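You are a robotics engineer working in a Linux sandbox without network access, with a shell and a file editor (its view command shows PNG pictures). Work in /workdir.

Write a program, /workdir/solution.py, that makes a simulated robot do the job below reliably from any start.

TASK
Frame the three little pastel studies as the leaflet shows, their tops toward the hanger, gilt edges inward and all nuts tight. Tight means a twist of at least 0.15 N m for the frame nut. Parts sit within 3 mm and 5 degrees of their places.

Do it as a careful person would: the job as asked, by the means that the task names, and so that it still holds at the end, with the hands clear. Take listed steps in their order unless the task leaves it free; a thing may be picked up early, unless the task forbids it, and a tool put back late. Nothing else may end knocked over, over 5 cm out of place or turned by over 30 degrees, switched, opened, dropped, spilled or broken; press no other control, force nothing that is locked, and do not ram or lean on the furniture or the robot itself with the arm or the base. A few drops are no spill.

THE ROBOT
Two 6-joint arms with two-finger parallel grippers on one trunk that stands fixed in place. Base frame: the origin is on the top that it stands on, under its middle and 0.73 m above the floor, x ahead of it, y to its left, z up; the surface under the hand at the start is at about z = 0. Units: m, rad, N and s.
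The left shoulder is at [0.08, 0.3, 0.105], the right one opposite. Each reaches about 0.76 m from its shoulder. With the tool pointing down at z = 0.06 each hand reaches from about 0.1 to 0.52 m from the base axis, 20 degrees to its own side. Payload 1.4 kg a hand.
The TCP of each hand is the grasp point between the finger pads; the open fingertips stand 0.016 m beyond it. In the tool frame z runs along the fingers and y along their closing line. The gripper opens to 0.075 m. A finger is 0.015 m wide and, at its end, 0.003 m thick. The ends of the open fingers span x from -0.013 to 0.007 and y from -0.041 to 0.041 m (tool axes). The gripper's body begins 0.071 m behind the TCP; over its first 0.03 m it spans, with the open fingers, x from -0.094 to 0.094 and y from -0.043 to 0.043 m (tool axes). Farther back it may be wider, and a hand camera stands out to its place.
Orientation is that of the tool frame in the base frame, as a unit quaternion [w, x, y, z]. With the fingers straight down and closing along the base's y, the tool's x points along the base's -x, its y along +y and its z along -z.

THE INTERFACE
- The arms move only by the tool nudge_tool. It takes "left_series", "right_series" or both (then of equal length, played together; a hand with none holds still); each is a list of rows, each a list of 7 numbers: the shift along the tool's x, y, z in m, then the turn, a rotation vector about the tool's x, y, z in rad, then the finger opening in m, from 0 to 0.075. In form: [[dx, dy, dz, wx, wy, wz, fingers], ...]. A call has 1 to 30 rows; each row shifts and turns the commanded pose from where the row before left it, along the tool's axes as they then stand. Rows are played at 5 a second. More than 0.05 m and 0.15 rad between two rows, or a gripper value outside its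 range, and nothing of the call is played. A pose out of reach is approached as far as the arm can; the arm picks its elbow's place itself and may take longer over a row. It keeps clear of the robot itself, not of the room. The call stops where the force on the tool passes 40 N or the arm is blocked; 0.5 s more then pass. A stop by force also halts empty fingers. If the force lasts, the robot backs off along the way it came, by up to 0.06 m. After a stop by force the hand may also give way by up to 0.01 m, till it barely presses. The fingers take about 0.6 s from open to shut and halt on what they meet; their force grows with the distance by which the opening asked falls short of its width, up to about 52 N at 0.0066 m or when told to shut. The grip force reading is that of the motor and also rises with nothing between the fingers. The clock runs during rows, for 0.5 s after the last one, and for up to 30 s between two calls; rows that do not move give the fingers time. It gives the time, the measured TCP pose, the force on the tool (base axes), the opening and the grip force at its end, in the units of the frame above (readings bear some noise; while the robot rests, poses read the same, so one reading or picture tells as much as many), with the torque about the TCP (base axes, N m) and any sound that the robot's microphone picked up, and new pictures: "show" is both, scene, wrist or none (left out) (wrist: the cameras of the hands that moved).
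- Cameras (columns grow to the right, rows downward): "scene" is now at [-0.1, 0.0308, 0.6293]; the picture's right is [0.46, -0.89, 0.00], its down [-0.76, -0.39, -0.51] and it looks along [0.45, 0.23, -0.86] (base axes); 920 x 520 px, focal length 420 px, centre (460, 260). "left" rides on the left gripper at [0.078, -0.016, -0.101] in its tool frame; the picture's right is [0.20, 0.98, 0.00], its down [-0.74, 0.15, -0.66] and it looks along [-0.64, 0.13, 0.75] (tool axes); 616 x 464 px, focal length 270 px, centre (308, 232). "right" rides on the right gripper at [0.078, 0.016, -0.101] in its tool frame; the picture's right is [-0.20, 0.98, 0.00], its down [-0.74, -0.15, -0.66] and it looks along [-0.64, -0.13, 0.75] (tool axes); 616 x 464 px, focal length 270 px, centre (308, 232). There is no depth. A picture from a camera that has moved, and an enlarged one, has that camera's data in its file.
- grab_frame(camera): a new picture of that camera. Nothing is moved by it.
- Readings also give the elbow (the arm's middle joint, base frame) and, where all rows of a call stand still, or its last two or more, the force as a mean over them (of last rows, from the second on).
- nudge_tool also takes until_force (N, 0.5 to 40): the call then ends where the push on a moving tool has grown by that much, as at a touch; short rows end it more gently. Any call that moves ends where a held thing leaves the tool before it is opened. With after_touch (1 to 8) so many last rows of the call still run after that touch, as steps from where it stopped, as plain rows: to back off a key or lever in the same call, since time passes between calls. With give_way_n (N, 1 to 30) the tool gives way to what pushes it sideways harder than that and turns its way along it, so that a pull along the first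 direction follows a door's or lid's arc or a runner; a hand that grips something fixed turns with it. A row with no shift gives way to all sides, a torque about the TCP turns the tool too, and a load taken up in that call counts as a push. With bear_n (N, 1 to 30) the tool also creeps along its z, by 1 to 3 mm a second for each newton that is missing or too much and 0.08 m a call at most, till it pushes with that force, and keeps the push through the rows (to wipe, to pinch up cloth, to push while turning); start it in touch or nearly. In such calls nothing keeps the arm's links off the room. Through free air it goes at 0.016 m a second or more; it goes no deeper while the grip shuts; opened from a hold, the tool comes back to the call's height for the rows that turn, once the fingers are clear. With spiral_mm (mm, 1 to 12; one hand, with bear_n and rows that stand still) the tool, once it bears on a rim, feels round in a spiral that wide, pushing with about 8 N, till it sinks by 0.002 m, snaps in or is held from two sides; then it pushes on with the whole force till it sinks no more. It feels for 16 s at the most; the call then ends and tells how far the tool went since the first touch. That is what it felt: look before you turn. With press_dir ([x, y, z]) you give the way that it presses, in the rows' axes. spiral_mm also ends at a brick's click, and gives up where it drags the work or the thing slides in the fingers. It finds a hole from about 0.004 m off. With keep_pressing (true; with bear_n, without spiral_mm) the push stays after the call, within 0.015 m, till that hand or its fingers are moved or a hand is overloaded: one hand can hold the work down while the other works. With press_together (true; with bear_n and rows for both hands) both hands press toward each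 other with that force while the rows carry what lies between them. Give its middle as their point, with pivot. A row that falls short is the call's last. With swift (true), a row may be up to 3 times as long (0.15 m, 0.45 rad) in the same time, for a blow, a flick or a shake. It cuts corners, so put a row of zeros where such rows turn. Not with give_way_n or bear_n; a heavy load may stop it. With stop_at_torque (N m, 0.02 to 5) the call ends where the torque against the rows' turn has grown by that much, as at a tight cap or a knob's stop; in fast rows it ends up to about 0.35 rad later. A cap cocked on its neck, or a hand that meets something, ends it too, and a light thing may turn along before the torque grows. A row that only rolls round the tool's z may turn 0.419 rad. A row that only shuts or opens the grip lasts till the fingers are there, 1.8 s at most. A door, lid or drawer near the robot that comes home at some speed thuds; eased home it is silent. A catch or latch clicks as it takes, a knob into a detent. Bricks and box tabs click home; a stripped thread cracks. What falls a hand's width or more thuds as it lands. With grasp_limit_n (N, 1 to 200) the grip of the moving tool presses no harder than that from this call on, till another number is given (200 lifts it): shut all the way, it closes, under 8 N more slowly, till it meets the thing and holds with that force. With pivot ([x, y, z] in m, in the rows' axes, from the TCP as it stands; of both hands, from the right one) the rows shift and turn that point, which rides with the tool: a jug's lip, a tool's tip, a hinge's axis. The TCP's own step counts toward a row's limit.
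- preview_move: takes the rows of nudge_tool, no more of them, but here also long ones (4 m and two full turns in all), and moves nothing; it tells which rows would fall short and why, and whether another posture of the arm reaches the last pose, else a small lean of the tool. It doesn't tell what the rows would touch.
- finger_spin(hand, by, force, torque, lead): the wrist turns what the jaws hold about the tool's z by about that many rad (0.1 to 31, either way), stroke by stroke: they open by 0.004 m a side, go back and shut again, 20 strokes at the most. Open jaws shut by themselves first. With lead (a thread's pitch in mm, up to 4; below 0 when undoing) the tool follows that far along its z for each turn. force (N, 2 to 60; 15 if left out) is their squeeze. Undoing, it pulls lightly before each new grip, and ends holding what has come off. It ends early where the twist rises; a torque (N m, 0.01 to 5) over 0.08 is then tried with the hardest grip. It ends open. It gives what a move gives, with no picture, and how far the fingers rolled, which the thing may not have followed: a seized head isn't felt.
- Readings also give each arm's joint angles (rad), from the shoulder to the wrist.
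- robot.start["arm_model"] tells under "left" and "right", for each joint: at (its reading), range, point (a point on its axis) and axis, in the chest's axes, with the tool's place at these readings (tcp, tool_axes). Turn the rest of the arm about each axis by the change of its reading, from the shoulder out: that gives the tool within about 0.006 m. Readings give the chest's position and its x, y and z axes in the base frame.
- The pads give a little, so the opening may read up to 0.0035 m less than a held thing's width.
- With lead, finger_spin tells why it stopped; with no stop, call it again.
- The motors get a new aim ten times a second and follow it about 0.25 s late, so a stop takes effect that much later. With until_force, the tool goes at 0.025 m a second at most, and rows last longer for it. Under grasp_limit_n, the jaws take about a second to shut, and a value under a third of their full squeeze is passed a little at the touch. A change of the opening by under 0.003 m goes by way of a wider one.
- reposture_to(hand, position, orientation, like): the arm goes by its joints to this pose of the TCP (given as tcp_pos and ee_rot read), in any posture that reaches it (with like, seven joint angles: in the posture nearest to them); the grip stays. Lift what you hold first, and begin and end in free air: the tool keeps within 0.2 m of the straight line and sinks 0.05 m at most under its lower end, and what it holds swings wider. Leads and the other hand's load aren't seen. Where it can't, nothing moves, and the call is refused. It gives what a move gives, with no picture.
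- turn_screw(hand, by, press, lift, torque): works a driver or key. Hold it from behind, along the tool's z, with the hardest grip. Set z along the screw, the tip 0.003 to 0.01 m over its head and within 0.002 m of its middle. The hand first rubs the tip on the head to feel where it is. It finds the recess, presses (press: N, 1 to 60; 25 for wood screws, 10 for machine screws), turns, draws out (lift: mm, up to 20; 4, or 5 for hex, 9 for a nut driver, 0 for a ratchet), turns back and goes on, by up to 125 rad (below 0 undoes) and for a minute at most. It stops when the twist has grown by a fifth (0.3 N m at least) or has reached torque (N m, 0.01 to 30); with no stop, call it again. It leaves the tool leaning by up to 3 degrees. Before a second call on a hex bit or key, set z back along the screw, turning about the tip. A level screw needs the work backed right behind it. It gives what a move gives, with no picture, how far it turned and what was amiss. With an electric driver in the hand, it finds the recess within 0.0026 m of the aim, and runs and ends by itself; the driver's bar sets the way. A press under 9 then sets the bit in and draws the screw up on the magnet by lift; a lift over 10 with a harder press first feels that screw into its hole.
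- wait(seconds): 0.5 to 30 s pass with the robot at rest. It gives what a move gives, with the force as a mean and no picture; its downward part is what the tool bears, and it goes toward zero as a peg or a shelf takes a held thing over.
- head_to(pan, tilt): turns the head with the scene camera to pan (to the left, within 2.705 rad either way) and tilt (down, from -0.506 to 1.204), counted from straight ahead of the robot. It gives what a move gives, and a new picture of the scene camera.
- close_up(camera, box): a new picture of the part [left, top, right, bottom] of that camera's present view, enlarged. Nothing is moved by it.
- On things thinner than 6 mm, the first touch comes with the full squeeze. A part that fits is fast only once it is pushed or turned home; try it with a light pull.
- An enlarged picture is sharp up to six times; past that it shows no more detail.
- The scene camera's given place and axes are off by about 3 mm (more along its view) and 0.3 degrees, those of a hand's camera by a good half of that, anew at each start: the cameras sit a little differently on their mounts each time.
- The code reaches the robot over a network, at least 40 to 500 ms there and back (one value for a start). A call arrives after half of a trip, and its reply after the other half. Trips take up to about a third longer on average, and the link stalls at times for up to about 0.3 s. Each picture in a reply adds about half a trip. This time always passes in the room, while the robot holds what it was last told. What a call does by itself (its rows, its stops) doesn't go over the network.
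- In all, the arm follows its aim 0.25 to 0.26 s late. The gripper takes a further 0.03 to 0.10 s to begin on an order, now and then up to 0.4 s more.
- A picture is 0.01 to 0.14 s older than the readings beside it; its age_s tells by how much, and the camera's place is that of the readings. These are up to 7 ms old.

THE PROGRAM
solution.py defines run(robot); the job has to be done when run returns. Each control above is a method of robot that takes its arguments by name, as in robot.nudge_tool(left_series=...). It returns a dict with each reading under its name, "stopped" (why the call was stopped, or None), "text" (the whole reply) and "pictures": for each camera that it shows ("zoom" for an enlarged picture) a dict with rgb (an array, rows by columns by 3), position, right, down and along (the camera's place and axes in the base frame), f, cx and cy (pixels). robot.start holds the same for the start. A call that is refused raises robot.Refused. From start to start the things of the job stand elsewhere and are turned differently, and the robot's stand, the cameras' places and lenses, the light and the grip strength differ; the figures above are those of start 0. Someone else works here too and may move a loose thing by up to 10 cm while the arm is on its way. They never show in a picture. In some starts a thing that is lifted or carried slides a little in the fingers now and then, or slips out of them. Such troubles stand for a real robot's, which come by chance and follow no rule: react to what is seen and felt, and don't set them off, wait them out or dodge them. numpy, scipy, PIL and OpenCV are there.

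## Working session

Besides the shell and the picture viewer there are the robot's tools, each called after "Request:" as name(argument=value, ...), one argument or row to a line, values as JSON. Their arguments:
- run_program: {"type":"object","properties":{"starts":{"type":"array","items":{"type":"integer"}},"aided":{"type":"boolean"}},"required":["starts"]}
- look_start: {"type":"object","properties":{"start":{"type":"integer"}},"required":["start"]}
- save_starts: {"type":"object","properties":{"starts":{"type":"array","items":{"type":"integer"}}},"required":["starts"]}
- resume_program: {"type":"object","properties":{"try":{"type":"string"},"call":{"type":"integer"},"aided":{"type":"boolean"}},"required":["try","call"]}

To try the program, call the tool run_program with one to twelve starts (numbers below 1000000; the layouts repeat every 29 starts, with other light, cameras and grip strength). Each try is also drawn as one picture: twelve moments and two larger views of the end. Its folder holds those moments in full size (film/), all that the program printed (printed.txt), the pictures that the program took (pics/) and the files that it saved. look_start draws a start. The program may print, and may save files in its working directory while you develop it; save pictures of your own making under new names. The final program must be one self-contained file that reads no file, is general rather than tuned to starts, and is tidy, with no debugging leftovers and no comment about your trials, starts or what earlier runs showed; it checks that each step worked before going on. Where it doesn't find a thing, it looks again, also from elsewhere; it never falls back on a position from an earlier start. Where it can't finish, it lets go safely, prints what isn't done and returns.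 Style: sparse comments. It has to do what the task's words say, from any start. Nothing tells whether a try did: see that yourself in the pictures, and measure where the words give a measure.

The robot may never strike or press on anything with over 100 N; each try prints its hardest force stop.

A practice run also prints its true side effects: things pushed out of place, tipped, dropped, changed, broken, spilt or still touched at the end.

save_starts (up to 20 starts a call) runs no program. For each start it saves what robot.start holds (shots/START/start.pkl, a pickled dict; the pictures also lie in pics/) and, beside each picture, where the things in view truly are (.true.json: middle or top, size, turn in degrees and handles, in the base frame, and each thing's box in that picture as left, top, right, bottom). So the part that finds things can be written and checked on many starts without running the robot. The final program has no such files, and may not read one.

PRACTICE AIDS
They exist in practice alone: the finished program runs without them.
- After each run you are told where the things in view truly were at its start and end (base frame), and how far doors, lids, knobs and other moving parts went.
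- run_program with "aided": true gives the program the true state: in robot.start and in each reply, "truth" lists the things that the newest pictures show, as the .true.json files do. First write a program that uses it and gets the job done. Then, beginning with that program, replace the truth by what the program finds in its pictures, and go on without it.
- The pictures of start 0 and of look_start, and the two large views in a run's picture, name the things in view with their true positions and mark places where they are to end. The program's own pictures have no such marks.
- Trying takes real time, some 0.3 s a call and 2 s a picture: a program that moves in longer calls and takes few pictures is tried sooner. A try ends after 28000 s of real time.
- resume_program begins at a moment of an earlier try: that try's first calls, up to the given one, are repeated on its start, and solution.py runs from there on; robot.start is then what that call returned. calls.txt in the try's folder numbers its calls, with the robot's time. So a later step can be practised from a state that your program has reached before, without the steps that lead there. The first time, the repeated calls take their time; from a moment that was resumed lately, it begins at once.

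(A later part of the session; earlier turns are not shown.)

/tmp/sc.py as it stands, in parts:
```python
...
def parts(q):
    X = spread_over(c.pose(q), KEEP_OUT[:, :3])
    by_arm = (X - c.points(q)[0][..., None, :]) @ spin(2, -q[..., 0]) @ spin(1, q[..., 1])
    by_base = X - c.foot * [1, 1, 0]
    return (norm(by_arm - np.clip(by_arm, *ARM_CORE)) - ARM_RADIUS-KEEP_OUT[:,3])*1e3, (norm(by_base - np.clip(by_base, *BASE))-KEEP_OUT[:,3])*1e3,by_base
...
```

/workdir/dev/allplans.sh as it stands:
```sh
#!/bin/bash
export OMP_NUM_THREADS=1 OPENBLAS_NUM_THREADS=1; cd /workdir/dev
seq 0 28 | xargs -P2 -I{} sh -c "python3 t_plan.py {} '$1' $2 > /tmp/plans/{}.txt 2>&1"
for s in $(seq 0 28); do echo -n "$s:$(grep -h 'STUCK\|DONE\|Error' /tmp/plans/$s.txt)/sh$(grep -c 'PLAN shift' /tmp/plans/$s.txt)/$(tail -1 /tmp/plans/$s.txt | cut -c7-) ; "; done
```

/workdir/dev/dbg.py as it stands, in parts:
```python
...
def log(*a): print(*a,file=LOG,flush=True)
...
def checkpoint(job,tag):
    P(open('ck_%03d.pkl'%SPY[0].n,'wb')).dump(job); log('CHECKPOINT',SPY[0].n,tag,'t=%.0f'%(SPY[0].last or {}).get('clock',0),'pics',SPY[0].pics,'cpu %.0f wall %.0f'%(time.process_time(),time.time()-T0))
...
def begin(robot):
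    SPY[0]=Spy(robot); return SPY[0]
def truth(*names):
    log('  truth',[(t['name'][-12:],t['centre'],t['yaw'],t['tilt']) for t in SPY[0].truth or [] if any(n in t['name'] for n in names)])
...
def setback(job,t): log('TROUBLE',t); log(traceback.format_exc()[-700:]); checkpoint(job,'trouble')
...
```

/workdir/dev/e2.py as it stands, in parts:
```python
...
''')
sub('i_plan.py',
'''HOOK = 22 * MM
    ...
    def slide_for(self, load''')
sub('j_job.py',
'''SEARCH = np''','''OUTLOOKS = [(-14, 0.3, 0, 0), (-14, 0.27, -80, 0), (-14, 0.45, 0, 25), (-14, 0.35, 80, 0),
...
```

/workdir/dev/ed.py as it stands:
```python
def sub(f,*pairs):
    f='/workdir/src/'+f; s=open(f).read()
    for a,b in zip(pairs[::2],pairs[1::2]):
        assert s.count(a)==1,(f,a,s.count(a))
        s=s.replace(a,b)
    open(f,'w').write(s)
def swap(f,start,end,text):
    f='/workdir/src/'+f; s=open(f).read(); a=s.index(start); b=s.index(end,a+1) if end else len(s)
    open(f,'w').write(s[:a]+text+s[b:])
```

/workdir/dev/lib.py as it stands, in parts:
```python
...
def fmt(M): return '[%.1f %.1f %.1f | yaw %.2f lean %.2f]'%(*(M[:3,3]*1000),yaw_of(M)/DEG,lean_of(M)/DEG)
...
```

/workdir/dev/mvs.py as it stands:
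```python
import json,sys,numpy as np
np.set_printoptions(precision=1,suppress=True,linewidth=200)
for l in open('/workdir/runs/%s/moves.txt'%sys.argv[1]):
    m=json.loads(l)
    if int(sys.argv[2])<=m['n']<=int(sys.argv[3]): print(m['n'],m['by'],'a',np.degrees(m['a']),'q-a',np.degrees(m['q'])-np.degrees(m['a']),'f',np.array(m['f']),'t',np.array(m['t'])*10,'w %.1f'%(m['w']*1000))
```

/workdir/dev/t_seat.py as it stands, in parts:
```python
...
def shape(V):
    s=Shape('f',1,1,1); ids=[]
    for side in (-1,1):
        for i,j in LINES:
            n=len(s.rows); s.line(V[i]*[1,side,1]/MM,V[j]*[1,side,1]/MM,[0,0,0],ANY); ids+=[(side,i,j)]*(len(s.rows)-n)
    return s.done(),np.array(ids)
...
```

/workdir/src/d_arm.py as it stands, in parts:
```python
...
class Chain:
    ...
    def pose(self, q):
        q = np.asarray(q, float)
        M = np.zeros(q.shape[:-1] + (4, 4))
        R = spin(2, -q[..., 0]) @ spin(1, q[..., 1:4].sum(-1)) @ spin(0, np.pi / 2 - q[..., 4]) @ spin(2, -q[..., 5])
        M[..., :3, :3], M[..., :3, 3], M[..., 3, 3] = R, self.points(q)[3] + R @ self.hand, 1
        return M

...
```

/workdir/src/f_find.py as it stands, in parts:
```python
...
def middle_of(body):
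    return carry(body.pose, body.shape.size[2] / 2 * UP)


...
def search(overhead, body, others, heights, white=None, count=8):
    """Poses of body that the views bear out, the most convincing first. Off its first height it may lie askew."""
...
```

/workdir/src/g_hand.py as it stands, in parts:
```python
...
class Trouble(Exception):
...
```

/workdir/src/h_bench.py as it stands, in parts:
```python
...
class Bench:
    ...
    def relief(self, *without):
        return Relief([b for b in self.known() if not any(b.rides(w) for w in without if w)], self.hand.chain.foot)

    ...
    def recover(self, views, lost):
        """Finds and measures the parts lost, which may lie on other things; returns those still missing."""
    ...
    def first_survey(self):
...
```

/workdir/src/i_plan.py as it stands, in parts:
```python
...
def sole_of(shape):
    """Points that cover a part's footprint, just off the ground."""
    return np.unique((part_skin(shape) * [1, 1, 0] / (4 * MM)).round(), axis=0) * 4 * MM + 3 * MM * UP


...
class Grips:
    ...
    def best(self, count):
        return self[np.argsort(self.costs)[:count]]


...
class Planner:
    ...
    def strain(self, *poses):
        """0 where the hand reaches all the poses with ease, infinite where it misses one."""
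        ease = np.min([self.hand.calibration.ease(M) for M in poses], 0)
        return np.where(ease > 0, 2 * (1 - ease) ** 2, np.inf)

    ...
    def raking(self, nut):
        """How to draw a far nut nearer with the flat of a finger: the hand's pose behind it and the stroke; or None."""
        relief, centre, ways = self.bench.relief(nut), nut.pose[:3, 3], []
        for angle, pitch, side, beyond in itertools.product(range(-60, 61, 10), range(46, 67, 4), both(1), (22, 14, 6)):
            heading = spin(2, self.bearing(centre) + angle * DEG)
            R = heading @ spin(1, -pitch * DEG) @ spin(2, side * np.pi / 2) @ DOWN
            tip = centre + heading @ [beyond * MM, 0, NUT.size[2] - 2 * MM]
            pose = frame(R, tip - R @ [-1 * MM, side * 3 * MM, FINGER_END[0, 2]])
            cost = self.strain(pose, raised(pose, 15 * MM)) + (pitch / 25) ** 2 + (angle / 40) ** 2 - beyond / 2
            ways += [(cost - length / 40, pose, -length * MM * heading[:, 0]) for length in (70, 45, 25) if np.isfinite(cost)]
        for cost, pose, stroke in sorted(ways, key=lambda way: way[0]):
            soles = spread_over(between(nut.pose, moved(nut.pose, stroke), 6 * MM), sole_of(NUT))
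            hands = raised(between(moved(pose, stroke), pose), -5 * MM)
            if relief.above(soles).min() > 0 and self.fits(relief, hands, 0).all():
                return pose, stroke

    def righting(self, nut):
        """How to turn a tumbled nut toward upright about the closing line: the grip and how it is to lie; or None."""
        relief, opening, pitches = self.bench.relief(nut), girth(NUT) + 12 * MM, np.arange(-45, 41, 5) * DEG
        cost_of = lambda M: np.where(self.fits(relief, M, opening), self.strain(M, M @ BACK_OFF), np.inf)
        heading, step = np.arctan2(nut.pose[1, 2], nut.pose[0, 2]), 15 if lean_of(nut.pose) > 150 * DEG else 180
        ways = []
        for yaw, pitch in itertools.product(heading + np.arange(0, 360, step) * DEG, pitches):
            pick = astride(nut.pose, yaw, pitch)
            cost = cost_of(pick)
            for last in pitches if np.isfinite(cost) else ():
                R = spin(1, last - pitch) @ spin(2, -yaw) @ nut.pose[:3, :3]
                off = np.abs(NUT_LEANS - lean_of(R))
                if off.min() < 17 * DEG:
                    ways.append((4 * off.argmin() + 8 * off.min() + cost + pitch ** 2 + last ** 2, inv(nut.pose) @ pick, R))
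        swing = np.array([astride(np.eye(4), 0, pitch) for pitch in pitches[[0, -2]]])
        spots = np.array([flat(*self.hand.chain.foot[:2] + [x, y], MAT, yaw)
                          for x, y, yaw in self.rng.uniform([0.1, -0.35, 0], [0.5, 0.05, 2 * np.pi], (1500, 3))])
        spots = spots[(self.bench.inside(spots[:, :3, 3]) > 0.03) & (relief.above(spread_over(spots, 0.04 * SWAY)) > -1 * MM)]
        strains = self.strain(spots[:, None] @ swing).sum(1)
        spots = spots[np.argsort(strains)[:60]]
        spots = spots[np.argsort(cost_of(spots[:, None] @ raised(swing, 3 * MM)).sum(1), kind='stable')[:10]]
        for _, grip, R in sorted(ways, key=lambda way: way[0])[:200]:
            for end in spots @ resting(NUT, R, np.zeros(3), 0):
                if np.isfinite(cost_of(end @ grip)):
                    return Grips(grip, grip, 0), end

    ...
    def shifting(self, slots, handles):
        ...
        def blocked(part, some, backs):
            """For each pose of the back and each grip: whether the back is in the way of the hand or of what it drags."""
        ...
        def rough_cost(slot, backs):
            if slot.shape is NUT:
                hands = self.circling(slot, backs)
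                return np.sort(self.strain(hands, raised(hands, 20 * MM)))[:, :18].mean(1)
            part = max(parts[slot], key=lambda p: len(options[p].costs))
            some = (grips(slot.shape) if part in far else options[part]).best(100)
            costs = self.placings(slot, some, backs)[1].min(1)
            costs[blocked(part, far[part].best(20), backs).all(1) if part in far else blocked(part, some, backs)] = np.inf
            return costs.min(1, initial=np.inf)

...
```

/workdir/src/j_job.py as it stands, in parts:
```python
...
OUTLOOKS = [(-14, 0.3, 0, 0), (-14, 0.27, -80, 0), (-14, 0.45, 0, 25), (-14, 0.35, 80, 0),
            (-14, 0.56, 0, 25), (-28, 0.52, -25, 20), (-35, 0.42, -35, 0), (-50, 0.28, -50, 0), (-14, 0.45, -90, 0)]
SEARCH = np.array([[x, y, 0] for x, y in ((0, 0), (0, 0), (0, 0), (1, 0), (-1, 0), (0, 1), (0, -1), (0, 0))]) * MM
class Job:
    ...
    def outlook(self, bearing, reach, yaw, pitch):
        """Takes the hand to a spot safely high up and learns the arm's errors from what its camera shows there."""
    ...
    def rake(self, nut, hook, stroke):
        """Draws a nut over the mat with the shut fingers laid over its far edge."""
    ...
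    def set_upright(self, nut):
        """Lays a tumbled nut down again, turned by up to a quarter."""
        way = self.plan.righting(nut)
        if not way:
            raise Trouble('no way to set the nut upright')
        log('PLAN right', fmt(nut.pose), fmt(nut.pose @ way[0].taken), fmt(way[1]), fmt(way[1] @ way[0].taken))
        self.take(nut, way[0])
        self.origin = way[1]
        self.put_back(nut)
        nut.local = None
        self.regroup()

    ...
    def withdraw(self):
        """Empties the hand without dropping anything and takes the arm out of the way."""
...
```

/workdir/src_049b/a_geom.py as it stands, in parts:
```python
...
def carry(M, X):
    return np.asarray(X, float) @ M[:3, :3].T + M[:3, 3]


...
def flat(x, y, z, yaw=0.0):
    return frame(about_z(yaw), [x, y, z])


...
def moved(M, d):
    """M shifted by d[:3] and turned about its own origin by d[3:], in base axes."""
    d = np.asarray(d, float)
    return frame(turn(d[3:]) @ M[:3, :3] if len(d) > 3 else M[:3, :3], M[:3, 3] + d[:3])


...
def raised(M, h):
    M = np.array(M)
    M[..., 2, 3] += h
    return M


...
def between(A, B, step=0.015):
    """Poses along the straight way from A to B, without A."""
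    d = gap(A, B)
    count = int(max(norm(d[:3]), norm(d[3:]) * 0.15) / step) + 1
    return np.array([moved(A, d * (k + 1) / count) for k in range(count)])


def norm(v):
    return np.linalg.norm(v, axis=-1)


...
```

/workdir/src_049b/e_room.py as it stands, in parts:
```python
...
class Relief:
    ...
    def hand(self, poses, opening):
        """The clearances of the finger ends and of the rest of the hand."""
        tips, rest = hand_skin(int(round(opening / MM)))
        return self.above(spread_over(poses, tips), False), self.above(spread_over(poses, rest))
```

```bash
cd /workdir/dev; cat > e3.py <<'EOF'
from ed import *
sub('j_job.py',
'(-14, 0.56, 0, 25), (-28, 0.52, -25, 20), (-35, 0.42, -35, 0), (-50, 0.28, -50, 0), (-14, 0.45, -90, 0)]',
'(-10, 0.55, -10, 38), (-28, 0.5, -28, 32), (-35, 0.4, -35, 15), (-50, 0.28, -50, 0), (-14, 0.36, -90, 0)]',
'''        if not way:
            raise Trouble('no way to set the nut upright')
''','''        if not way:
            way = self.plan.raking(nut)
            if not way:
                raise Trouble('no way to set the nut upright')
            return self.rake(nut, *way)
''')
sub('i_plan.py',
'''        relief, centre, ways = self.bench.relief(nut), nut.pose[:3, 3], []
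''','''        relief, heights, ways = self.bench.relief(nut), carry(nut.pose, NUT.corners)[:, 2], []
        centre = np.r_[middle_of(nut)[:2], heights.min()]
''',
'[beyond * MM, 0, NUT.size[2] - 2 * MM]','[beyond * MM, 0, np.ptp(heights) - 1.4 * MM]',
'between(nut.pose, moved(nut.pose, stroke), 6 * MM), sole_of(NUT))','between(flat(*centre), flat(*centre + stroke), 6 * MM), sole_of(NUT))')
EOF
python3 e3.py; python3 /tmp/tr.py | grep "\[" ; cat > build.py <<'EOF'
"""concatenates src into the self-contained file, without the debugging calls"""
import ast, glob, re, sys
text='\n\n'.join(open(f).read().strip('\n')+'\n' for f in sorted(glob.glob('/workdir/src/[a-z]_*.py')))
DEBUG={'log','truth','step_done','setback'}
drop=set()
for n in ast.walk(ast.parse(text)):
    if isinstance(n,ast.Expr) and isinstance(n.value,ast.Call) and getattr(n.value.func,'id',None) in DEBUG:
        drop|=set(range(n.lineno,n.end_lineno+1))
text='\n'.join(l for k,l in enumerate(text.split('\n'),1) if k not in drop)
tree=ast.parse(text)
assert not re.search(r'\b(mm|fd|fmt|log|truth)\(',text)
open(sys.argv[1],'w').write(text)
print(len(text.split('\n')),'lines; longest',max(map(len,text.split('\n'))))
EOF
python3 build.py /tmp/sol.py; python3 -m pyflakes /tmp/sol.py 2>&1 | head; mkdir -p /tmp/plans; ./allplans.sh None
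```

```text
0 ['0.7/88', '0.8/57', '1.0/89', '0.6/90', '1.0/89', '1.0/86', '1.0/89', '0.7/80', '0.5/74']
7 ['0.7/91', '0.8/73', '1.0/89', '0.6/90', '1.0/80', '1.0/87', '1.0/89', '0.7/80', '0.5/75']
13 ['0.7/84', '0.8/84', '1.0/89', '0.6/90', '1.0/89', '1.0/89', '1.0/89', '0.7/84', '0.5/90']
21 ['0.7/88', '0.8/61', '1.0/89', '0.6/90', '1.0/89', '1.0/87', '1.0/89', '0.7/80', '0.5/39']
2243 lines; longest 133
python3.13: No module named pyflakes
0:DONE 31 fails 0/sh3/25s, 239 MB ; 1:DONE 31 fails 0/sh3/26s, 241 MB ; 2:DONE 31 fails 0/sh4/28s, 250 MB ; 3:DONE 31 fails 0/sh3/25s, 249 MB ; 4:DONE 31 fails 0/sh3/23s, 249 MB ; 5:DONE 31 fails 0/sh3/26s, 247 MB ; 6:DONE 30 fails 0/sh3/18s, 250 MB ; 7:DONE 30 fails 0/sh2/21s, 236 MB ; 8:DONE 31 fails 0/sh4/23s, 254 MB ; 9:DONE 30 fails 0/sh2/21s, 237 MB ; 10:DONE 32 fails 0/sh4/33s, 237 MB ; 11:DONE 32 fails 0/sh5/29s, 258 MB ; 12:DONE 30 fails 0/sh2/17s, 235 MB ; 13:DONE 31 fails 0/sh4/21s, 253 MB ; 14:DONE 31 fails 0/sh4/24s, 239 MB ; 15:DONE 30 fails 0/sh2/16s, 239 MB ; 16:DONE 31 fails 0/sh4/26s, 258 MB ; 17:DONE 31 fails 0/sh3/17s, 231 MB ; 18:DONE 31 fails 0/sh3/19s, 237 MB ; 19:DONE 31 fails 0/sh4/22s, 249 MB ; 20:STUCK no way to bring the nut to its place/sh3/35s, 249 MB ; 21:DONE 31 fails 0/sh3/22s, 238 MB ; 22:DONE 31 fails 0/sh3/20s, 230 MB ; 23:DONE 31 fails 0/sh3/24s, 251 MB ; 24:DONE 31 fails 0/sh4/25s, 259 MB ; 25:DONE 31 fails 0/sh3/19s, 245 MB ; 26:DONE 31 fails 0/sh3/20s, 244 MB ; 27:DONE 31 fails 0/sh4/24s, 255 MB ; 28:DONE 31 fails 0/sh3/21s, 246 MB ; 
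```

```bash
cat /tmp/plans/20.txt | tail -22
```

```text
PLAN place short moulding 1.5544692789052719 [30.9 -0.0 20.9 | yaw 180.00 lean 155.00] [125.0 0.0 33.0 | yaw 90.00 lean 0.00]
PLAN place nut 0.0 [0.0 0.0 21.5 | yaw 0.00 lean 180.00] [-125.0 68.0 47.0 | yaw -40.00 lean 0.00]
PLAN tighten [-125.0 68.0 47.0 | yaw 0.00 lean 0.00] 25
PLAN shift [510.3 184.0 9.0 | yaw 51.96 lean 0.00] [324.0 183.7 9.0 | yaw 62.94 lean 0.00] long moulding [0.0 68.0 33.0 | yaw 180.00 lean 0.00] [21.3 -0.0 20.5 | yaw 180.00 lean 175.00]
PLAN rake [697.0 213.0 9.0 | yaw -179.00 lean 0.00] [708.9 212.4 35.0 | yaw 82.23 lean 134.00] [-69.4, 9.5, -0.0]
PLAN fetch nut [627.6 222.5 9.0 | yaw -179.00 lean 0.00] [526.1 236.3 9.0 | yaw -179.00 lean 0.00] [2.0 -0.0 22.2 | yaw 180.00 lean 150.00]
PLAN place nut 0.057282451177736414 [0.2 0.3 21.7 | yaw 60.00 lean 175.00] [-125.0 -68.0 47.0 | yaw -60.00 lean 0.00]
PLAN tighten [-125.0 -68.0 47.0 | yaw 0.00 lean 0.00] 25
PLAN rake [757.0 214.0 9.0 | yaw -179.00 lean 0.00] [767.0 213.5 33.4 | yaw -87.03 lean 126.00] [-69.9, -3.6, -0.0]
PLAN rake [687.1 210.4 9.0 | yaw -179.00 lean 0.00] [699.0 209.7 35.0 | yaw 81.87 lean 134.00] [-69.3, 9.9, -0.0]
PLAN fetch nut [617.8 220.3 9.0 | yaw -179.00 lean 0.00] [526.9 235.5 9.0 | yaw -179.00 lean 0.00] [2.0 -0.0 22.2 | yaw 180.00 lean 150.00]
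PLAN place nut 0.06437807824685314 [0.2 0.3 21.7 | yaw 60.00 lean 175.00] [125.0 -68.0 47.0 | yaw 120.00 lean 0.00]
PLAN tighten [125.0 -68.0 47.0 | yaw 0.00 lean 0.00] 25
fail no way to bring the nut to its place
fail no way to bring the nut to its place
fail no way to bring the nut to its place
fail no way to bring the nut to its place
fail no way to bring the nut to its place
fail no way to bring the nut to its place
fail no way to bring the nut to its place
STUCK no way to bring the nut to its place
total 35s, 249 MB
```

View /tmp/plans/20.png

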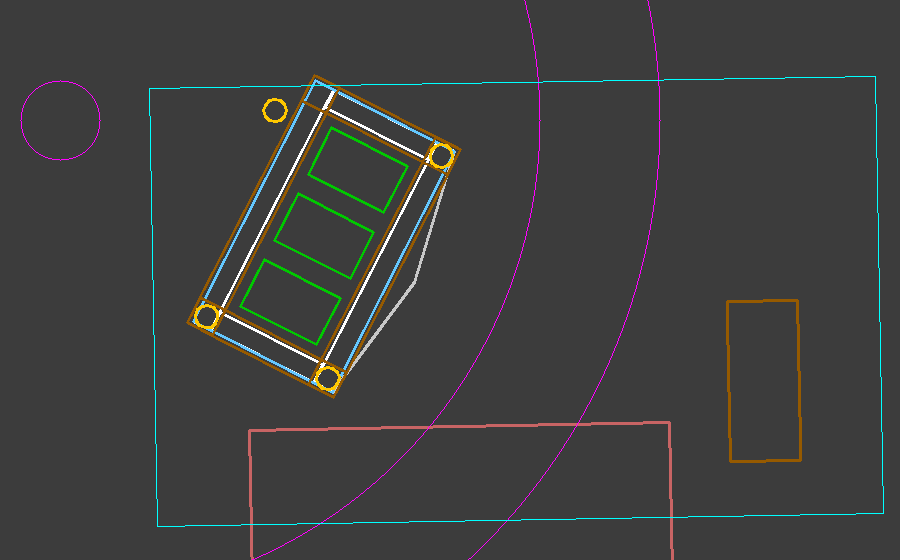

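```bash
cd /workdir/dev; cat > e4.py <<'EOF'
from ed import *
sub('i_plan.py',
'''                return np.sort(self.strain(hands, raised(hands, 20 * MM)))[:, :18].mean(1)
''','''                costs = np.sort(self.strain(hands, raised(hands, 20 * MM)))[:, :18].mean(1)
                if slot.part:
                    return costs
                hemmed = np.mean([blocked(p, some.best(20), backs).all(1) if len(some.costs) else np.zeros(len(backs))
                                  for p in parts[slot] for some in [far.get(p, options[p])]], 0)
                return np.where(hemmed < 1, costs + 4 * hemmed, np.inf)
''')
EOF
python3 e4.py; export OMP_NUM_THREADS=1 OPENBLAS_NUM_THREADS=1; for s in 20 11 8 27; do echo $s; done | xargs -P2 -I{} sh -c "python3 t_plan.py {} None > /tmp/plans/{}.txt 2>&1"; for s in 20 11 8 27; do grep -c 'PLAN shift' /tmp/plans/$s.txt; tail -2 /tmp/plans/$s.txt; done
cat > /workdir/solution.py <<'EOF'
import sys, os; sys.path.insert(0,'/workdir/dev')
from dbg import *
import lib
def run(robot):
    robot=begin(robot)
    log('cwd',os.getcwd())
    job=Job(robot); b=job.bench
    b.first_survey()
    for o in OUTLOOKS[:4]: job.outlook(*o)
    checkpoint(job,'warm')
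    nut=min((p for p in b.parts if p.shape is NUT),key=lambda p:norm(p.pose[:3,3]-job.hand.chain.foot))
    try:
        for k in range(2):
            nut.shape=TUMBLED_NUT
            lib.NUT_LEANS=np.array([[90,999],[180,999]][k])*DEG
            old=lib.lean_of
            job.set_upright(nut); truth('nut'); log('NOW',nut.shape.name,fmt(nut.pose)); checkpoint(job,'flipped')
        lib.NUT_LEANS=np.array([0,57,90,180])*DEG
        for k in range(4):
            if nut.shape is NUT: break
            job.set_upright(nut); truth('nut'); log('NOW',nut.shape.name,fmt(nut.pose)); checkpoint(job,'righted')
        nut.local=None
        for o in OUTLOOKS[::-1]:
            m=b.recover([job.outlook(*o)],[nut]); log('TOUR',o,'missing' if m else (nut.shape.name,fmt(nut.pose)))
    except Trouble as t:
        setback(job,t)
    job.withdraw()
EOF
sed -i 's/heading, step = np.arctan2(nut.pose\[1, 2\], nut.pose\[0, 2\]), 15 if lean_of(nut.pose) > 150 \* DEG else 180/heading, step = np.arctan2(nut.pose[1, 2], nut.pose[0, 2]), 15 if abs(nut.pose[2, 2]) > 0.87 else 180/' /workdir/src/i_plan.py; grep -n "heading, step" /workdir/src/i_plan.py
```

```text
3
DONE 31 fails 0
total 20s, 249 MB
5
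DONE 32 fails 0
total 30s, 259 MB
4
DONE 31 fails 0
total 21s, 245 MB
4
DONE 31 fails 0
total 23s, 255 MB
262:        heading, step = np.arctan2(nut.pose[1, 2], nut.pose[0, 2]), 15 if abs(nut.pose[2, 2]) > 0.87 else 180
```

Request:
run_program(
  starts=[3,7],
  aided=true,
)

```text
start 3: the program ran to its end; ended at 85 s after 44 calls; force stops 0; side effects: none; picture: runs/050_start3/film.png
truly, at the start (base frame, m): frame back middle [0.51, 0.138, 0.039], turned -178.0 degrees; little hill study middle [0.393, 0.288, 0.017], turned -178.0 degrees; little birch study middle [0.549, 0.292, 0.017], turned -178.0 degrees; little pear study middle [0.471, 0.29, 0.017], turned -178.0 degrees; long spacer middle [0.735, 0.314, 0.018], turned -178.0 degrees; short spacer middle [0.22, 0.061, 0.018], turned -88.0 degrees; long moulding middle [0.33, 0.129, 0.016], turned -88.0 degrees; short moulding middle [0.215, 0.231, 0.016], turned -88.0 degrees; long spacer middle [0.737, 0.266, 0.018], turned -178.0 degrees; short spacer middle [0.165, 0.059, 0.018], turned -88.0 degrees; long moulding middle [0.274, 0.127, 0.016], turned -88.0 degrees; short moulding middle [0.16, 0.229, 0.016], turned -88.0 degrees; glazing sheet middle [0.763, 0.041, 0.036], turned -88.0 degrees; frame nut middle [0.753, 0.216, 0.016], turned -178.0 degrees; frame nut middle [0.693, 0.215, 0.016], turned -178.0 degrees; frame nut middle [0.325, 0.304, 0.016], turned -178.0 degrees
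truly, at the end (base frame, m): frame back middle [0.51, 0.138, 0.039], turned -178.0 degrees; little hill study middle [0.393, 0.288, 0.017], turned -178.0 degrees; little birch study middle [0.549, 0.292, 0.017], turned -178.0 degrees; little pear study middle [0.471, 0.29, 0.017], turned -178.0 degrees; long spacer middle [0.735, 0.314, 0.018], turned -178.0 degrees; short spacer middle [0.22, 0.061, 0.018], turned -88.0 degrees; long moulding middle [0.33, 0.129, 0.016], turned -88.0 degrees; short moulding middle [0.215, 0.231, 0.016], turned -88.0 degrees; long spacer middle [0.737, 0.266, 0.018], turned -178.0 degrees; short spacer middle [0.165, 0.059, 0.018], turned -88.0 degrees; long moulding middle [0.274, 0.127, 0.016], turned -88.0 degrees; short moulding middle [0.16, 0.229, 0.016], turned -88.0 degrees; glazing sheet middle [0.763, 0.041, 0.036], turned -88.0 degrees; frame nut middle [0.753, 0.216, 0.016], turned -178.0 degrees; frame nut middle [0.693, 0.214, 0.016], turned -178.0 degrees; frame nut middle [0.325, 0.304, 0.016], turned -178.0 degrees

start 7: the program ran to its end; ended at 71 s after 31 calls; force stops 0; side effects: none; picture: runs/050_start7/film.png
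truly, at the start (base frame, m): frame back middle [0.504, 0.137, 0.039], turned 178.0 degrees; little hill study middle [0.397, 0.295, 0.017], turned 178.0 degrees; little birch study middle [0.553, 0.289, 0.017], turned 178.0 degrees; little pear study middle [0.475, 0.292, 0.017], turned 178.0 degrees; long spacer middle [0.741, 0.298, 0.018], turned 178.0 degrees; short spacer middle [0.21, 0.08, 0.018], turned -92.0 degrees; long moulding middle [0.324, 0.141, 0.016], turned -92.0 degrees; short moulding middle [0.216, 0.25, 0.016], turned -92.0 degrees; long spacer middle [0.739, 0.25, 0.018], turned 178.0 degrees; short spacer middle [0.155, 0.082, 0.018], turned -92.0 degrees; long moulding middle [0.268, 0.143, 0.016], turned -92.0 degrees; short moulding middle [0.162, 0.252, 0.016], turned -92.0 degrees; glazing sheet middle [0.75, 0.024, 0.036], turned -92.0 degrees; frame nut middle [0.752, 0.199, 0.016], turned 178.0 degrees; frame nut middle [0.692, 0.202, 0.016], turned 178.0 degrees; frame nut middle [0.331, 0.315, 0.016], turned 178.0 degrees
truly, at the end (base frame, m): frame back middle [0.504, 0.137, 0.039], turned 178.0 degrees; little hill study middle [0.397, 0.295, 0.017], turned 178.0 degrees; little birch study middle [0.553, 0.289, 0.017], turned 178.0 degrees; little pear study middle [0.475, 0.292, 0.017], turned 178.0 degrees; long spacer middle [0.741, 0.298, 0.018], turned 178.0 degrees; short spacer middle [0.21, 0.08, 0.018], turned -92.0 degrees; long moulding middle [0.324, 0.141, 0.016], turned -92.0 degrees; short moulding middle [0.216, 0.25, 0.016], turned -92.0 degrees; long spacer middle [0.739, 0.25, 0.018], turned 178.0 degrees; short spacer middle [0.155, 0.082, 0.018], turned -92.0 degrees; long moulding middle [0.268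, 0.143, 0.016], turned -92.0 degrees; short moulding middle [0.162, 0.252, 0.016], turned -92.0 degrees; glazing sheet middle [0.75, 0.024, 0.036], turned -92.0 degrees; frame nut middle [0.752, 0.199, 0.016], turned 178.0 degrees; frame nut middle [0.692, 0.202, 0.016], turned 178.0 degrees; frame nut middle [0.331, 0.315, 0.016], turned 178.0 degrees
```

```bash
cd /workdir/runs; for r in 050_start3 050_start7; do grep -n "PLAN\|TROUBLE\|NOW\|TOUR\|truth\|grip\|around\|parked" $r/log.txt | cut -c1-250; tail -14 $r/log.txt | cut -c1-200; done
```

```text
20:PLAN right [272.2 300.7 9.0 | yaw -0.26 lean 0.00] [272.4 308.8 27.1 | yaw 88.72 lean 145.00] [198.7 -47.8 18.6 | yaw -171.58 lean 75.00] [196.7 -32.5 31.2 | yaw -82.59 lean 140.00]
26:around nut [0.0 0.7 1.6 | 0.40 -0.19 -0.22]
27:grip nut 0.0225 [-0.6 0.0 0.6 | -0.17 0.20 -0.07]
33:parked [-0.0349  0.2799 -0.974   0.4633 -0.2321 -0.1375]
85:  truth [('frame nut', [0.753, 0.216, 0.016], -178.0, 0), ('frame nut', [0.693, 0.214, 0.016], -178.0, 0), ('frame nut', [0.325, 0.304, 0.016], -178.0, 0)]
86:NOW nut [500.7 57.1 17.8 | yaw 1.24 lean 17.35]
96:TROUBLE the nut is not where it was
99:    job.set_upright(nut); truth('nut'); log('NOW',nut.shape.name,fmt(nut.pose)); checkpoint(job,'flipped')
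109:parked [-0.3267 -0.5894  0.984  -0.5534 -0.2324 -0.2574]
TROUBLE the nut is not where it was
Traceback (most recent call last):
  File "solution.py", line 17, in run
    job.set_upright(nut); truth('nut'); log('NOW',nut.shape.name,fmt(nut.pose)); checkpoint(job,'flipped')
    ~~~~~~~~~~~~~~~^^^^^
  File "/workdir/src/j_job.py", line 167, in set_upright
    return self.rake(nut, *way)
           ~~~~~~~~~^^^^^^^^^^^
  File "/workdir/src/j_job.py", line 144, in rake
    raise Trouble('the nut is not where it was')
lib.Trouble: the nut is not where it was

CHECKPOINT 42 trouble t=0 pics 17 cpu 21 wall 143
parked [-0.3267 -0.5894  0.984  -0.5534 -0.2324 -0.2574]
20:PLAN right [274.1 322.7 9.0 | yaw -0.00 lean 0.00] [270.2 329.0 27.8 | yaw -58.23 lean 135.00] [178.8 -31.2 19.8 | yaw -136.70 lean 85.00] [161.3 -26.5 28.8 | yaw 165.07 lean 140.00]
26:around nut [0.3 0.3 0.3 | 0.10 -0.14 -0.00]
27:grip nut 0.0218 [0.5 0.2 0.1 | 0.07 -0.10 0.04]
34:TROUBLE the arm stopped: out of reach
37:    job.set_upright(nut); truth('nut'); log('NOW',nut.shape.name,fmt(nut.pose)); checkpoint(job,'flipped')
54:parked [ 0.0017 -0.683   1.064  -0.8651 -0.2861 -0.242 ]
    ~~~~~~~~~~~~~^^^^^
  File "/workdir/src/j_job.py", line 471, in put_back
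    self.travel(raised(goal, 12 * MM))
    ~~~~~~~~~~~^^^^^^^^^^^^^^^^^^^^^^^
  File "/workdir/src/j_job.py", line 23, in travel
    hand.must(path, opening, step=steps, still=3)
    ~~~~~~~~~^^^^^^^^^^^^^^^^^^^^^^^^^^^^^^^^^^^^
  File "/workdir/src/g_hand.py", line 149, in must
    raise Trouble(f'the arm stopped: {stop}')
lib.Trouble: the arm stopped: out of reach

CHECKPOINT 25 trouble t=56 pics 12 cpu 15 wall 97
   #27 nudge_tool stopped= None left hand out of reach, approached as far as the arm can: row 2 (row 2: the arm would meet the robot's body; short by 0.011 m and 0.0 rad)
parked [ 0.0017 -0.683   1.064  -0.8651 -0.2861 -0.242 ]
```

```bash
cd /workdir/runs; sed -n 20,90p 050_start3/log.txt | cut -c1-220; sed -n 26,36p 050_start7/log.txt | cut -c1-260; python3 ../dev/mvs.py 050_start7 18 31; ls 050_start3/pics
```

```text
PLAN right [272.2 300.7 9.0 | yaw -0.26 lean 0.00] [272.4 308.8 27.1 | yaw 88.72 lean 145.00] [198.7 -47.8 18.6 | yaw -171.58 lean 75.00] [196.7 -32.5 31.2 | yaw -82.59 lean 140.00]
 fit#16 look reach 21 lmou:0.94/53 lmou:0.88/62 smou:0.92/121 smou:0.94/132 hhil:1.00/70 nnut:0.99/34 nnut:0.97/31
      hand moved [-0.7 -1.3 0.1 | -0.19 -0.68 0.15] sd [0.1 0.1 0.2 | 0.13 0.07 0.05] [272.0 326.1 53.6 | yaw 89.82 lean 145.08]
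 fit#16 look reach 5 bbac:1.00/27 lmou:0.98/164 lmou:0.96/186 smou:0.89/296 smou:0.95/140 hhil:0.99/116 nnut:0.99/85 nnut:0.96/89
      hand moved [-0.0 0.0 -0.0 | -0.02 -0.02 0.01] sd [0.1 0.1 0.2 | 0.13 0.07 0.05] [271.9 326.1 53.6 | yaw 89.89 lean 145.06]
      nut moved [-0.1 -0.2 0.0 | 0.00 -0.00 -0.01] sd [0.1 0.1 0.0 | 0.00 0.00 1.00] [272.1 300.5 9.0 | yaw -0.27 lean 0.00]
around nut [0.0 0.7 1.6 | 0.40 -0.19 -0.22]
grip nut 0.0225 [-0.6 0.0 0.6 | -0.17 0.20 -0.07]
 fit#22 look reach 20 lmou:0.92/57 lmou:0.89/68 smou:0.93/130 smou:0.94/138 hhil:1.00/48 nnut:0.98/41 nnut:0.77/27
      hand moved [-0.2 -0.4 0.5 | -0.04 -0.02 -0.07] sd [0.1 0.1 0.1 | 0.11 0.06 0.04] [271.4 308.2 28.3 | yaw 88.02 lean 144.79]
 fit#22 look reach 4 bbac:1.00/27 lmou:0.97/168 lmou:0.95/191 smou:0.90/303 smou:0.95/146 hhil:0.98/94 nnut:0.98/91 nnut:0.97/38
      hand moved [-0.0 -0.0 -0.0 | -0.00 -0.01 0.01] sd [0.1 0.1 0.1 | 0.11 0.06 0.04] [271.4 308.2 28.3 | yaw 88.06 lean 144.79]
      nut moved [-0.6 -0.2 0.1 | 0.00 0.00 0.01] sd [0.2 0.1 0.2 | 0.10 0.10 0.99] [271.5 300.3 9.1 | yaw -0.26 lean 0.00]
parked [-0.0349  0.2799 -0.974   0.4633 -0.2321 -0.1375]
 fit#39 strays reach 4 bbac:0.94/611 lspa:1.00/151 lspa:1.00/149 lmou:0.98/478 lmou:0.99/414 smou:0.91/164 smou:0.89/146 sspa:1.00/73 sspa:1.00/70 hhil:0.97/115 bbir:0.99/151 ppea:0.98/115 ggla:1.00/86 nnut:1.00/52 nnut:
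 fit#39 tumbled reach 8 nnut:0.71/63
      nut moved [4.4 0.7 0.0 | 0.00 0.00 0.07] sd [0.2 0.2 0.0 | 0.00 0.00 9.97] [505.1 57.8 31.2 | yaw -15.32 lean 180.00]
 fit#39 tumbled reach 8 nnut:0.78/38
      nut moved [0.3 0.0 -0.0 | -0.00 -0.00 3.22] sd [0.3 0.4 0.0 | 0.00 0.00 2.45] [495.1 57.1 24.6 | yaw 3.22 lean 57.00]
 fit#39 tumbled reach 8 nnut:0.62/44
      nut moved [-4.6 0.2 -0.0 | -0.00 -0.00 -0.44] sd [0.3 0.4 0.0 | 0.00 0.00 2.83] [489.0 57.3 29.1 | yaw -0.44 lean 90.00]
 fit#39 tumbled reach 8 nnut:0.71/39
      nut moved [0.8 1.4 0.0 | 0.00 -0.00 -11.44] sd [0.4 0.4 0.0 | 0.00 0.00 2.84] [496.4 55.6 24.6 | yaw 18.56 lean 57.00]
 fit#39 tumbled reach 8 nnut:0.58/44
      nut moved [-2.8 -0.3 -0.0 | -0.00 0.00 -3.83] sd [0.4 0.4 0.0 | 0.00 0.00 2.86] [491.8 53.3 29.1 | yaw 26.17 lean 90.00]
 fit#39 tumbled reach 8 nnut:0.44/44
      nut moved [-1.1 4.2 -0.0 | 0.00 -0.00 9.60] sd [0.5 0.4 0.0 | 0.00 0.00 3.26] [496.6 56.2 24.6 | yaw 69.60 lean 57.00]
 fit#39 tumbled reach 8 nnut:0.54/38
      nut moved [-4.3 2.3 -0.0 | -0.00 0.00 4.75] sd [0.6 0.3 0.0 | 0.00 0.00 3.49] [492.9 53.3 29.1 | yaw 64.75 lean 90.00]
 fit#39 tumbled reach 8 nnut:0.52/52
      nut moved [4.4 0.4 0.0 | 0.00 -0.00 8.82] sd [0.5 0.2 0.0 | 0.00 0.00 3.06] [505.1 51.6 24.6 | yaw 98.82 lean 57.00]
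 fit#39 tumbled reach 8 nnut:0.41/43
      nut moved [-4.9 -4.9 -0.0 | -0.00 -0.00 5.76] sd [0.7 0.3 0.0 | 0.00 0.00 2.78] [495.8 45.2 29.1 | yaw 95.76 lean 90.00]
 fit#39 tumbled reach 8 nnut:0.67/41
      nut moved [-1.7 -0.4 -0.0 | 0.00 -0.00 13.26] sd [0.5 0.4 0.0 | 0.00 0.00 4.66] [501.9 51.6 24.6 | yaw 133.26 lean 57.00]
 fit#39 tumbled reach 8 nnut:0.45/39
      nut moved [-2.7 -3.0 -0.0 | 0.00 0.00 2.62] sd [0.7 0.5 0.0 | 0.00 0.00 4.34] [501.5 48.0 29.1 | yaw 122.62 lean 90.00]
 fit#39 tumbled reach 8 nnut:0.67/39
      nut moved [-2.4 -1.0 -0.0 | -0.00 -0.00 -3.05] sd [0.6 0.7 0.0 | 0.00 0.00 5.61] [503.3 53.1 24.6 | yaw 146.95 lean 57.00]
 fit#39 tumbled reach 8 nnut:0.72/46
      nut moved [-0.2 -0.8 -0.0 | 0.00 0.00 4.24] sd [0.4 0.4 0.0 | 0.00 0.00 2.99] [506.6 52.8 29.1 | yaw 154.24 lean 90.00]
 fit#39 tumbled reach 8 nnut:0.59/38
      nut moved [-2.1 0.3 -0.0 | 0.00 -0.00 0.29] sd [0.4 0.6 0.0 | 0.00 0.00 5.43] [504.5 57.4 24.6 | yaw -179.71 lean 57.00]
 fit#39 tumbled reach 8 nnut:0.71/46
      nut moved [-0.8 0.1 -0.0 | -0.00 0.00 0.28] sd [0.3 0.5 0.0 | 0.00 0.00 3.25] [506.9 57.2 29.1 | yaw -179.72 lean 90.00]
 fit#39 tumbled reach 8 nnut:0.58/38
      nut moved [-2.1 0.7 -0.0 | 0.00 -0.00 -0.93] sd [0.6 0.9 0.0 | 0.00 0.00 6.73] [503.7 60.7 24.6 | yaw -150.93 lean 57.00]
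 fit#39 tumbled reach 8 nnut:0.64/47
      nut moved [-0.6 1.8 -0.0 | -0.00 0.00 -4.45] sd [0.4 0.5 0.0 | 0.00 0.00 3.10] [506.2 62.4 29.1 | yaw -154.45 lean 90.00]
 fit#39 tumbled reach 8 nnut:0.62/42
      nut moved [-2.2 1.0 -0.0 | 0.00 -0.00 -7.72] sd [0.6 0.4 0.0 | 0.00 0.00 5.03] [501.4 63.2 24.6 | yaw -127.72 lean 57.00]
 fit#39 tumbled reach 8 nnut:0.51/42
      nut moved [-3.2 2.1 -0.0 | 0.00 -0.00 -5.36] sd [0.6 0.5 0.0 | 0.00 0.00 3.76] [501.0 65.3 29.1 | yaw -125.36 lean 90.00]
 fit#39 tumbled reach 8 nnut:0.60/42
      nut moved [-0.9 1.4 -0.0 | -0.00 -0.00 -21.40] sd [0.6 0.3 0.0 | 0.00 0.00 4.19] [499.8 64.4 24.6 | yaw -111.40 lean 57.00]
 fit#39 tumbled reach 8 nnut:0.44/42
      nut moved [-6.3 4.1 -0.0 | 0.00 0.00 1.44] sd [0.6 0.2 0.0 | 0.00 0.00 2.59] [494.4 68.2 29.1 | yaw -88.56 lean 90.00]
 fit#39 tumbled reach 8 nnut:0.55/42
      nut moved [1.0 -1.5 0.0 | -0.00 -0.00 -13.50] sd [0.5 0.3 0.0 | 0.00 0.00 3.00] [498.7 60.7 24.6 | yaw -73.50 lean 57.00]
 fit#39 tumbled reach 8 nnut:0.56/35
      nut moved [-6.8 3.3 -0.0 | 0.00 0.00 -3.71] sd [0.5 0.3 0.0 | 0.00 0.00 2.90] [490.4 66.4 29.1 | yaw -63.71 lean 90.00]
 fit#39 tumbled reach 8 nnut:0.70/38
      nut moved [0.7 -0.6 0.0 | -0.00 -0.00 16.10] sd [0.3 0.4 0.0 | 0.00 0.00 2.60] [496.3 59.5 24.6 | yaw -13.90 lean 57.00]
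 fit#39 tumbled reach 8 nnut:0.59/42
      nut moved [-3.7 -0.4 -0.0 | 0.00 0.00 5.64] sd [0.4 0.4 0.0 | 0.00 0.00 3.13] [490.9 60.2 29.1 | yaw -24.36 lean 90.00]
  truth [('frame nut', [0.753, 0.216, 0.016], -178.0, 0), ('frame nut', [0.693, 0.214, 0.016], -178.0, 0), ('frame nut', [0.325, 0.304, 0.016], -178.0, 0)]
NOW nut [500.7 57.1 17.8 | yaw 1.24 lean 17.35]
CHECKPOINT 39 flipped t=0 pics 15 cpu 20 wall 128
 fit#42 look reach 28 bbac:0.89/84 lspa:0.74/9 ggla:0.72/16 nnut:0.38/36 rres:0.77/32
      hand moved [-3.1 0.7 -2.4 | 0.46 0.35 -0.24] sd [0.2 0.2 0.3 | 0.12 0.07 0.07] [509.8 50.0 67.1 | yaw -117.96 lean 134.15]
 fit#42 look reach 5 bbac:0.89/224 lspa:0.74/9 ggla:0.71/16 nnut:0.51/70 rres:0.76/32
around nut [0.3 0.3 0.3 | 0.10 -0.14 -0.00]
grip nut 0.0218 [0.5 0.2 0.1 | 0.07 -0.10 0.04]
 fit#22 look reach 22 bbac:0.79/39 lspa:0.81/26 lspa:0.90/25 lmou:0.79/32 lmou:0.83/52 smou:0.67/93 smou:0.72/63 sspa:0.69/29 sspa:0.71/23 hhil:0.98/38 bbir:0.91/34 ppea:0.91/39 ggla:0.51/12 nnut:0.75/15 nnut:0.65/25
      hand moved [0.1 0.0 0.3 | -0.01 0.05 0.17] sd [0.1 0.3 0.1 | 0.04 0.02 0.07] [270.7 329.1 28.2 | yaw -57.80 lean 135.03]
 fit#22 look reach 4 bbac:0.88/77 lspa:0.81/26 lspa:0.90/25 lmou:0.95/146 lmou:0.95/183 smou:0.79/259 smou:0.77/78 sspa:0.69/29 sspa:0.71/23 hhil:0.95/91 bbir:0.91/34 ppea:0.91/39 ggla:0.50/12 nnut:0.91/64 nnut:0.73/25
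      hand moved [0.0 -0.0 0.0 | 0.01 0.00 0.00] sd [0.1 0.3 0.1 | 0.04 0.02 0.07] [270.7 329.1 28.2 | yaw -57.79 lean 135.04]
      nut moved [1.0 -0.5 0.1 | -0.01 -0.00 -0.00] sd [0.9 0.9 0.2 | 0.10 0.10 1.00] [275.0 322.1 9.1 | yaw 0.02 lean 0.01]
   #25 nudge_tool stopped= None left hand out of reach, approached as far as the arm can: row 9 (row 9: the arm would meet the robot's body; short by 0.01 m and 0.0 rad)
TROUBLE the arm stopped: out of reach
t):
  File "solution.py", line 17, in run
18 settle/reach_for a [-29.9 -12.1 141.6  49.3  44.3 -93.1] q-a [-0.1 -0.  -0.3  0.3  0.  -0.1] f [-0.5  0.2  1.7] t [ 0.1  0.8 -0.1] w 42.0
19 settle/reach_for a [-29.9 -11.8 142.1  48.6  44.3 -93. ] q-a [-0.1 -0.1 -0.2  0.1  0.  -0.1] f [-2.4  0.8  4.2] t [-0.2  0.7 -0.4] w 42.0
20 grip/take a [-29.9 -11.8 142.1  48.6  44.3 -93. ] q-a [-0.  -0.1 -0.2  0.   0.   0. ] f [0.6 0.7 0.9] t [-0.4  0.3  0.1] w 21.8
23 go/put_back a [-29.8 -13.1 140.1  51.8  44.3 -92.9] q-a [-0.1  0.3  0.3 -0.4  0.  -0.1] f [ 0.2 -0.1 -1.4] t [ 0.4 -0.7  0.1] w 21.8
25 travel/put_back a [  96.3    8.9  120.7   43.5  128.1 -106.7] q-a [0. 0. 0. 0. 0. 0.] f [ 1.2  2.4 -0.3] t [-0.5  0.4  0.4] w 21.8
26 go/put_back a [  96.3    7.8  119.    46.3  128.1 -106.7] q-a [ 0.1  0.9  0.3 -0.5 -0.  -0.1] f [ 1.7  1.7 -1.8] t [-0.4  0.4  0.3] w 21.8
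27 travel/put_back a [  96.7    9.2  119.3   45.6  128.2 -106.5] q-a [0. 0. 0. 0. 0. 0.] f [0.1 2.6 0.1] t [ 0.3 -0.1 -0.3] w 21.8
28 run/<module> a [  96.7    9.2  119.3   45.6  128.2 -106.5] q-a [-0.   0.  -0.1 -0.   0.2 -0. ] f [ 0.6  1.6 -0.1] t [ 0.   0.4 -0.3] w 31.9
29 run/<module> a [  96.7    6.9  114.6   52.5  128.4 -106.6] q-a [-0.2  0.3  0.1 -0.3  0.  -0.1] f [ 0.7 -0.6 -3. ] t [-1.4  0.   0.2] w 31.9
31 run/<module> a [-57.3  27.5  62.5  86.   89.6   0.4] q-a [ 0.  -0.7  1.1 -0.9 -0.3 -0.2] f [-1.5 -2.7 -1.4] t [ 0.6  0.3 -0.2] w 31.9
000_left.json
000_left.png
000_right.json
000_right.png
000_scene.json
000_scene.png
002_scene.json
002_scene.png
003_zoom.json
003_zoom.png
004_zoom.json
004_zoom.png
005_zoom.json
005_zoom.png
008_left.json
008_left.png
010_left.json
010_left.png
013_left.json
013_left.png
015_left.json
015_left.png
018_left.json
018_left.png
019_zoom.json
019_zoom.png
024_left.json
024_left.png
025_zoom.json
025_zoom.png
045_zoom.json
045_zoom.png
046_zoom.json
046_zoom.png
047_zoom.json
047_zoom.png
050_left.json
050_left.png
051_zoom.json
051_zoom.png
```

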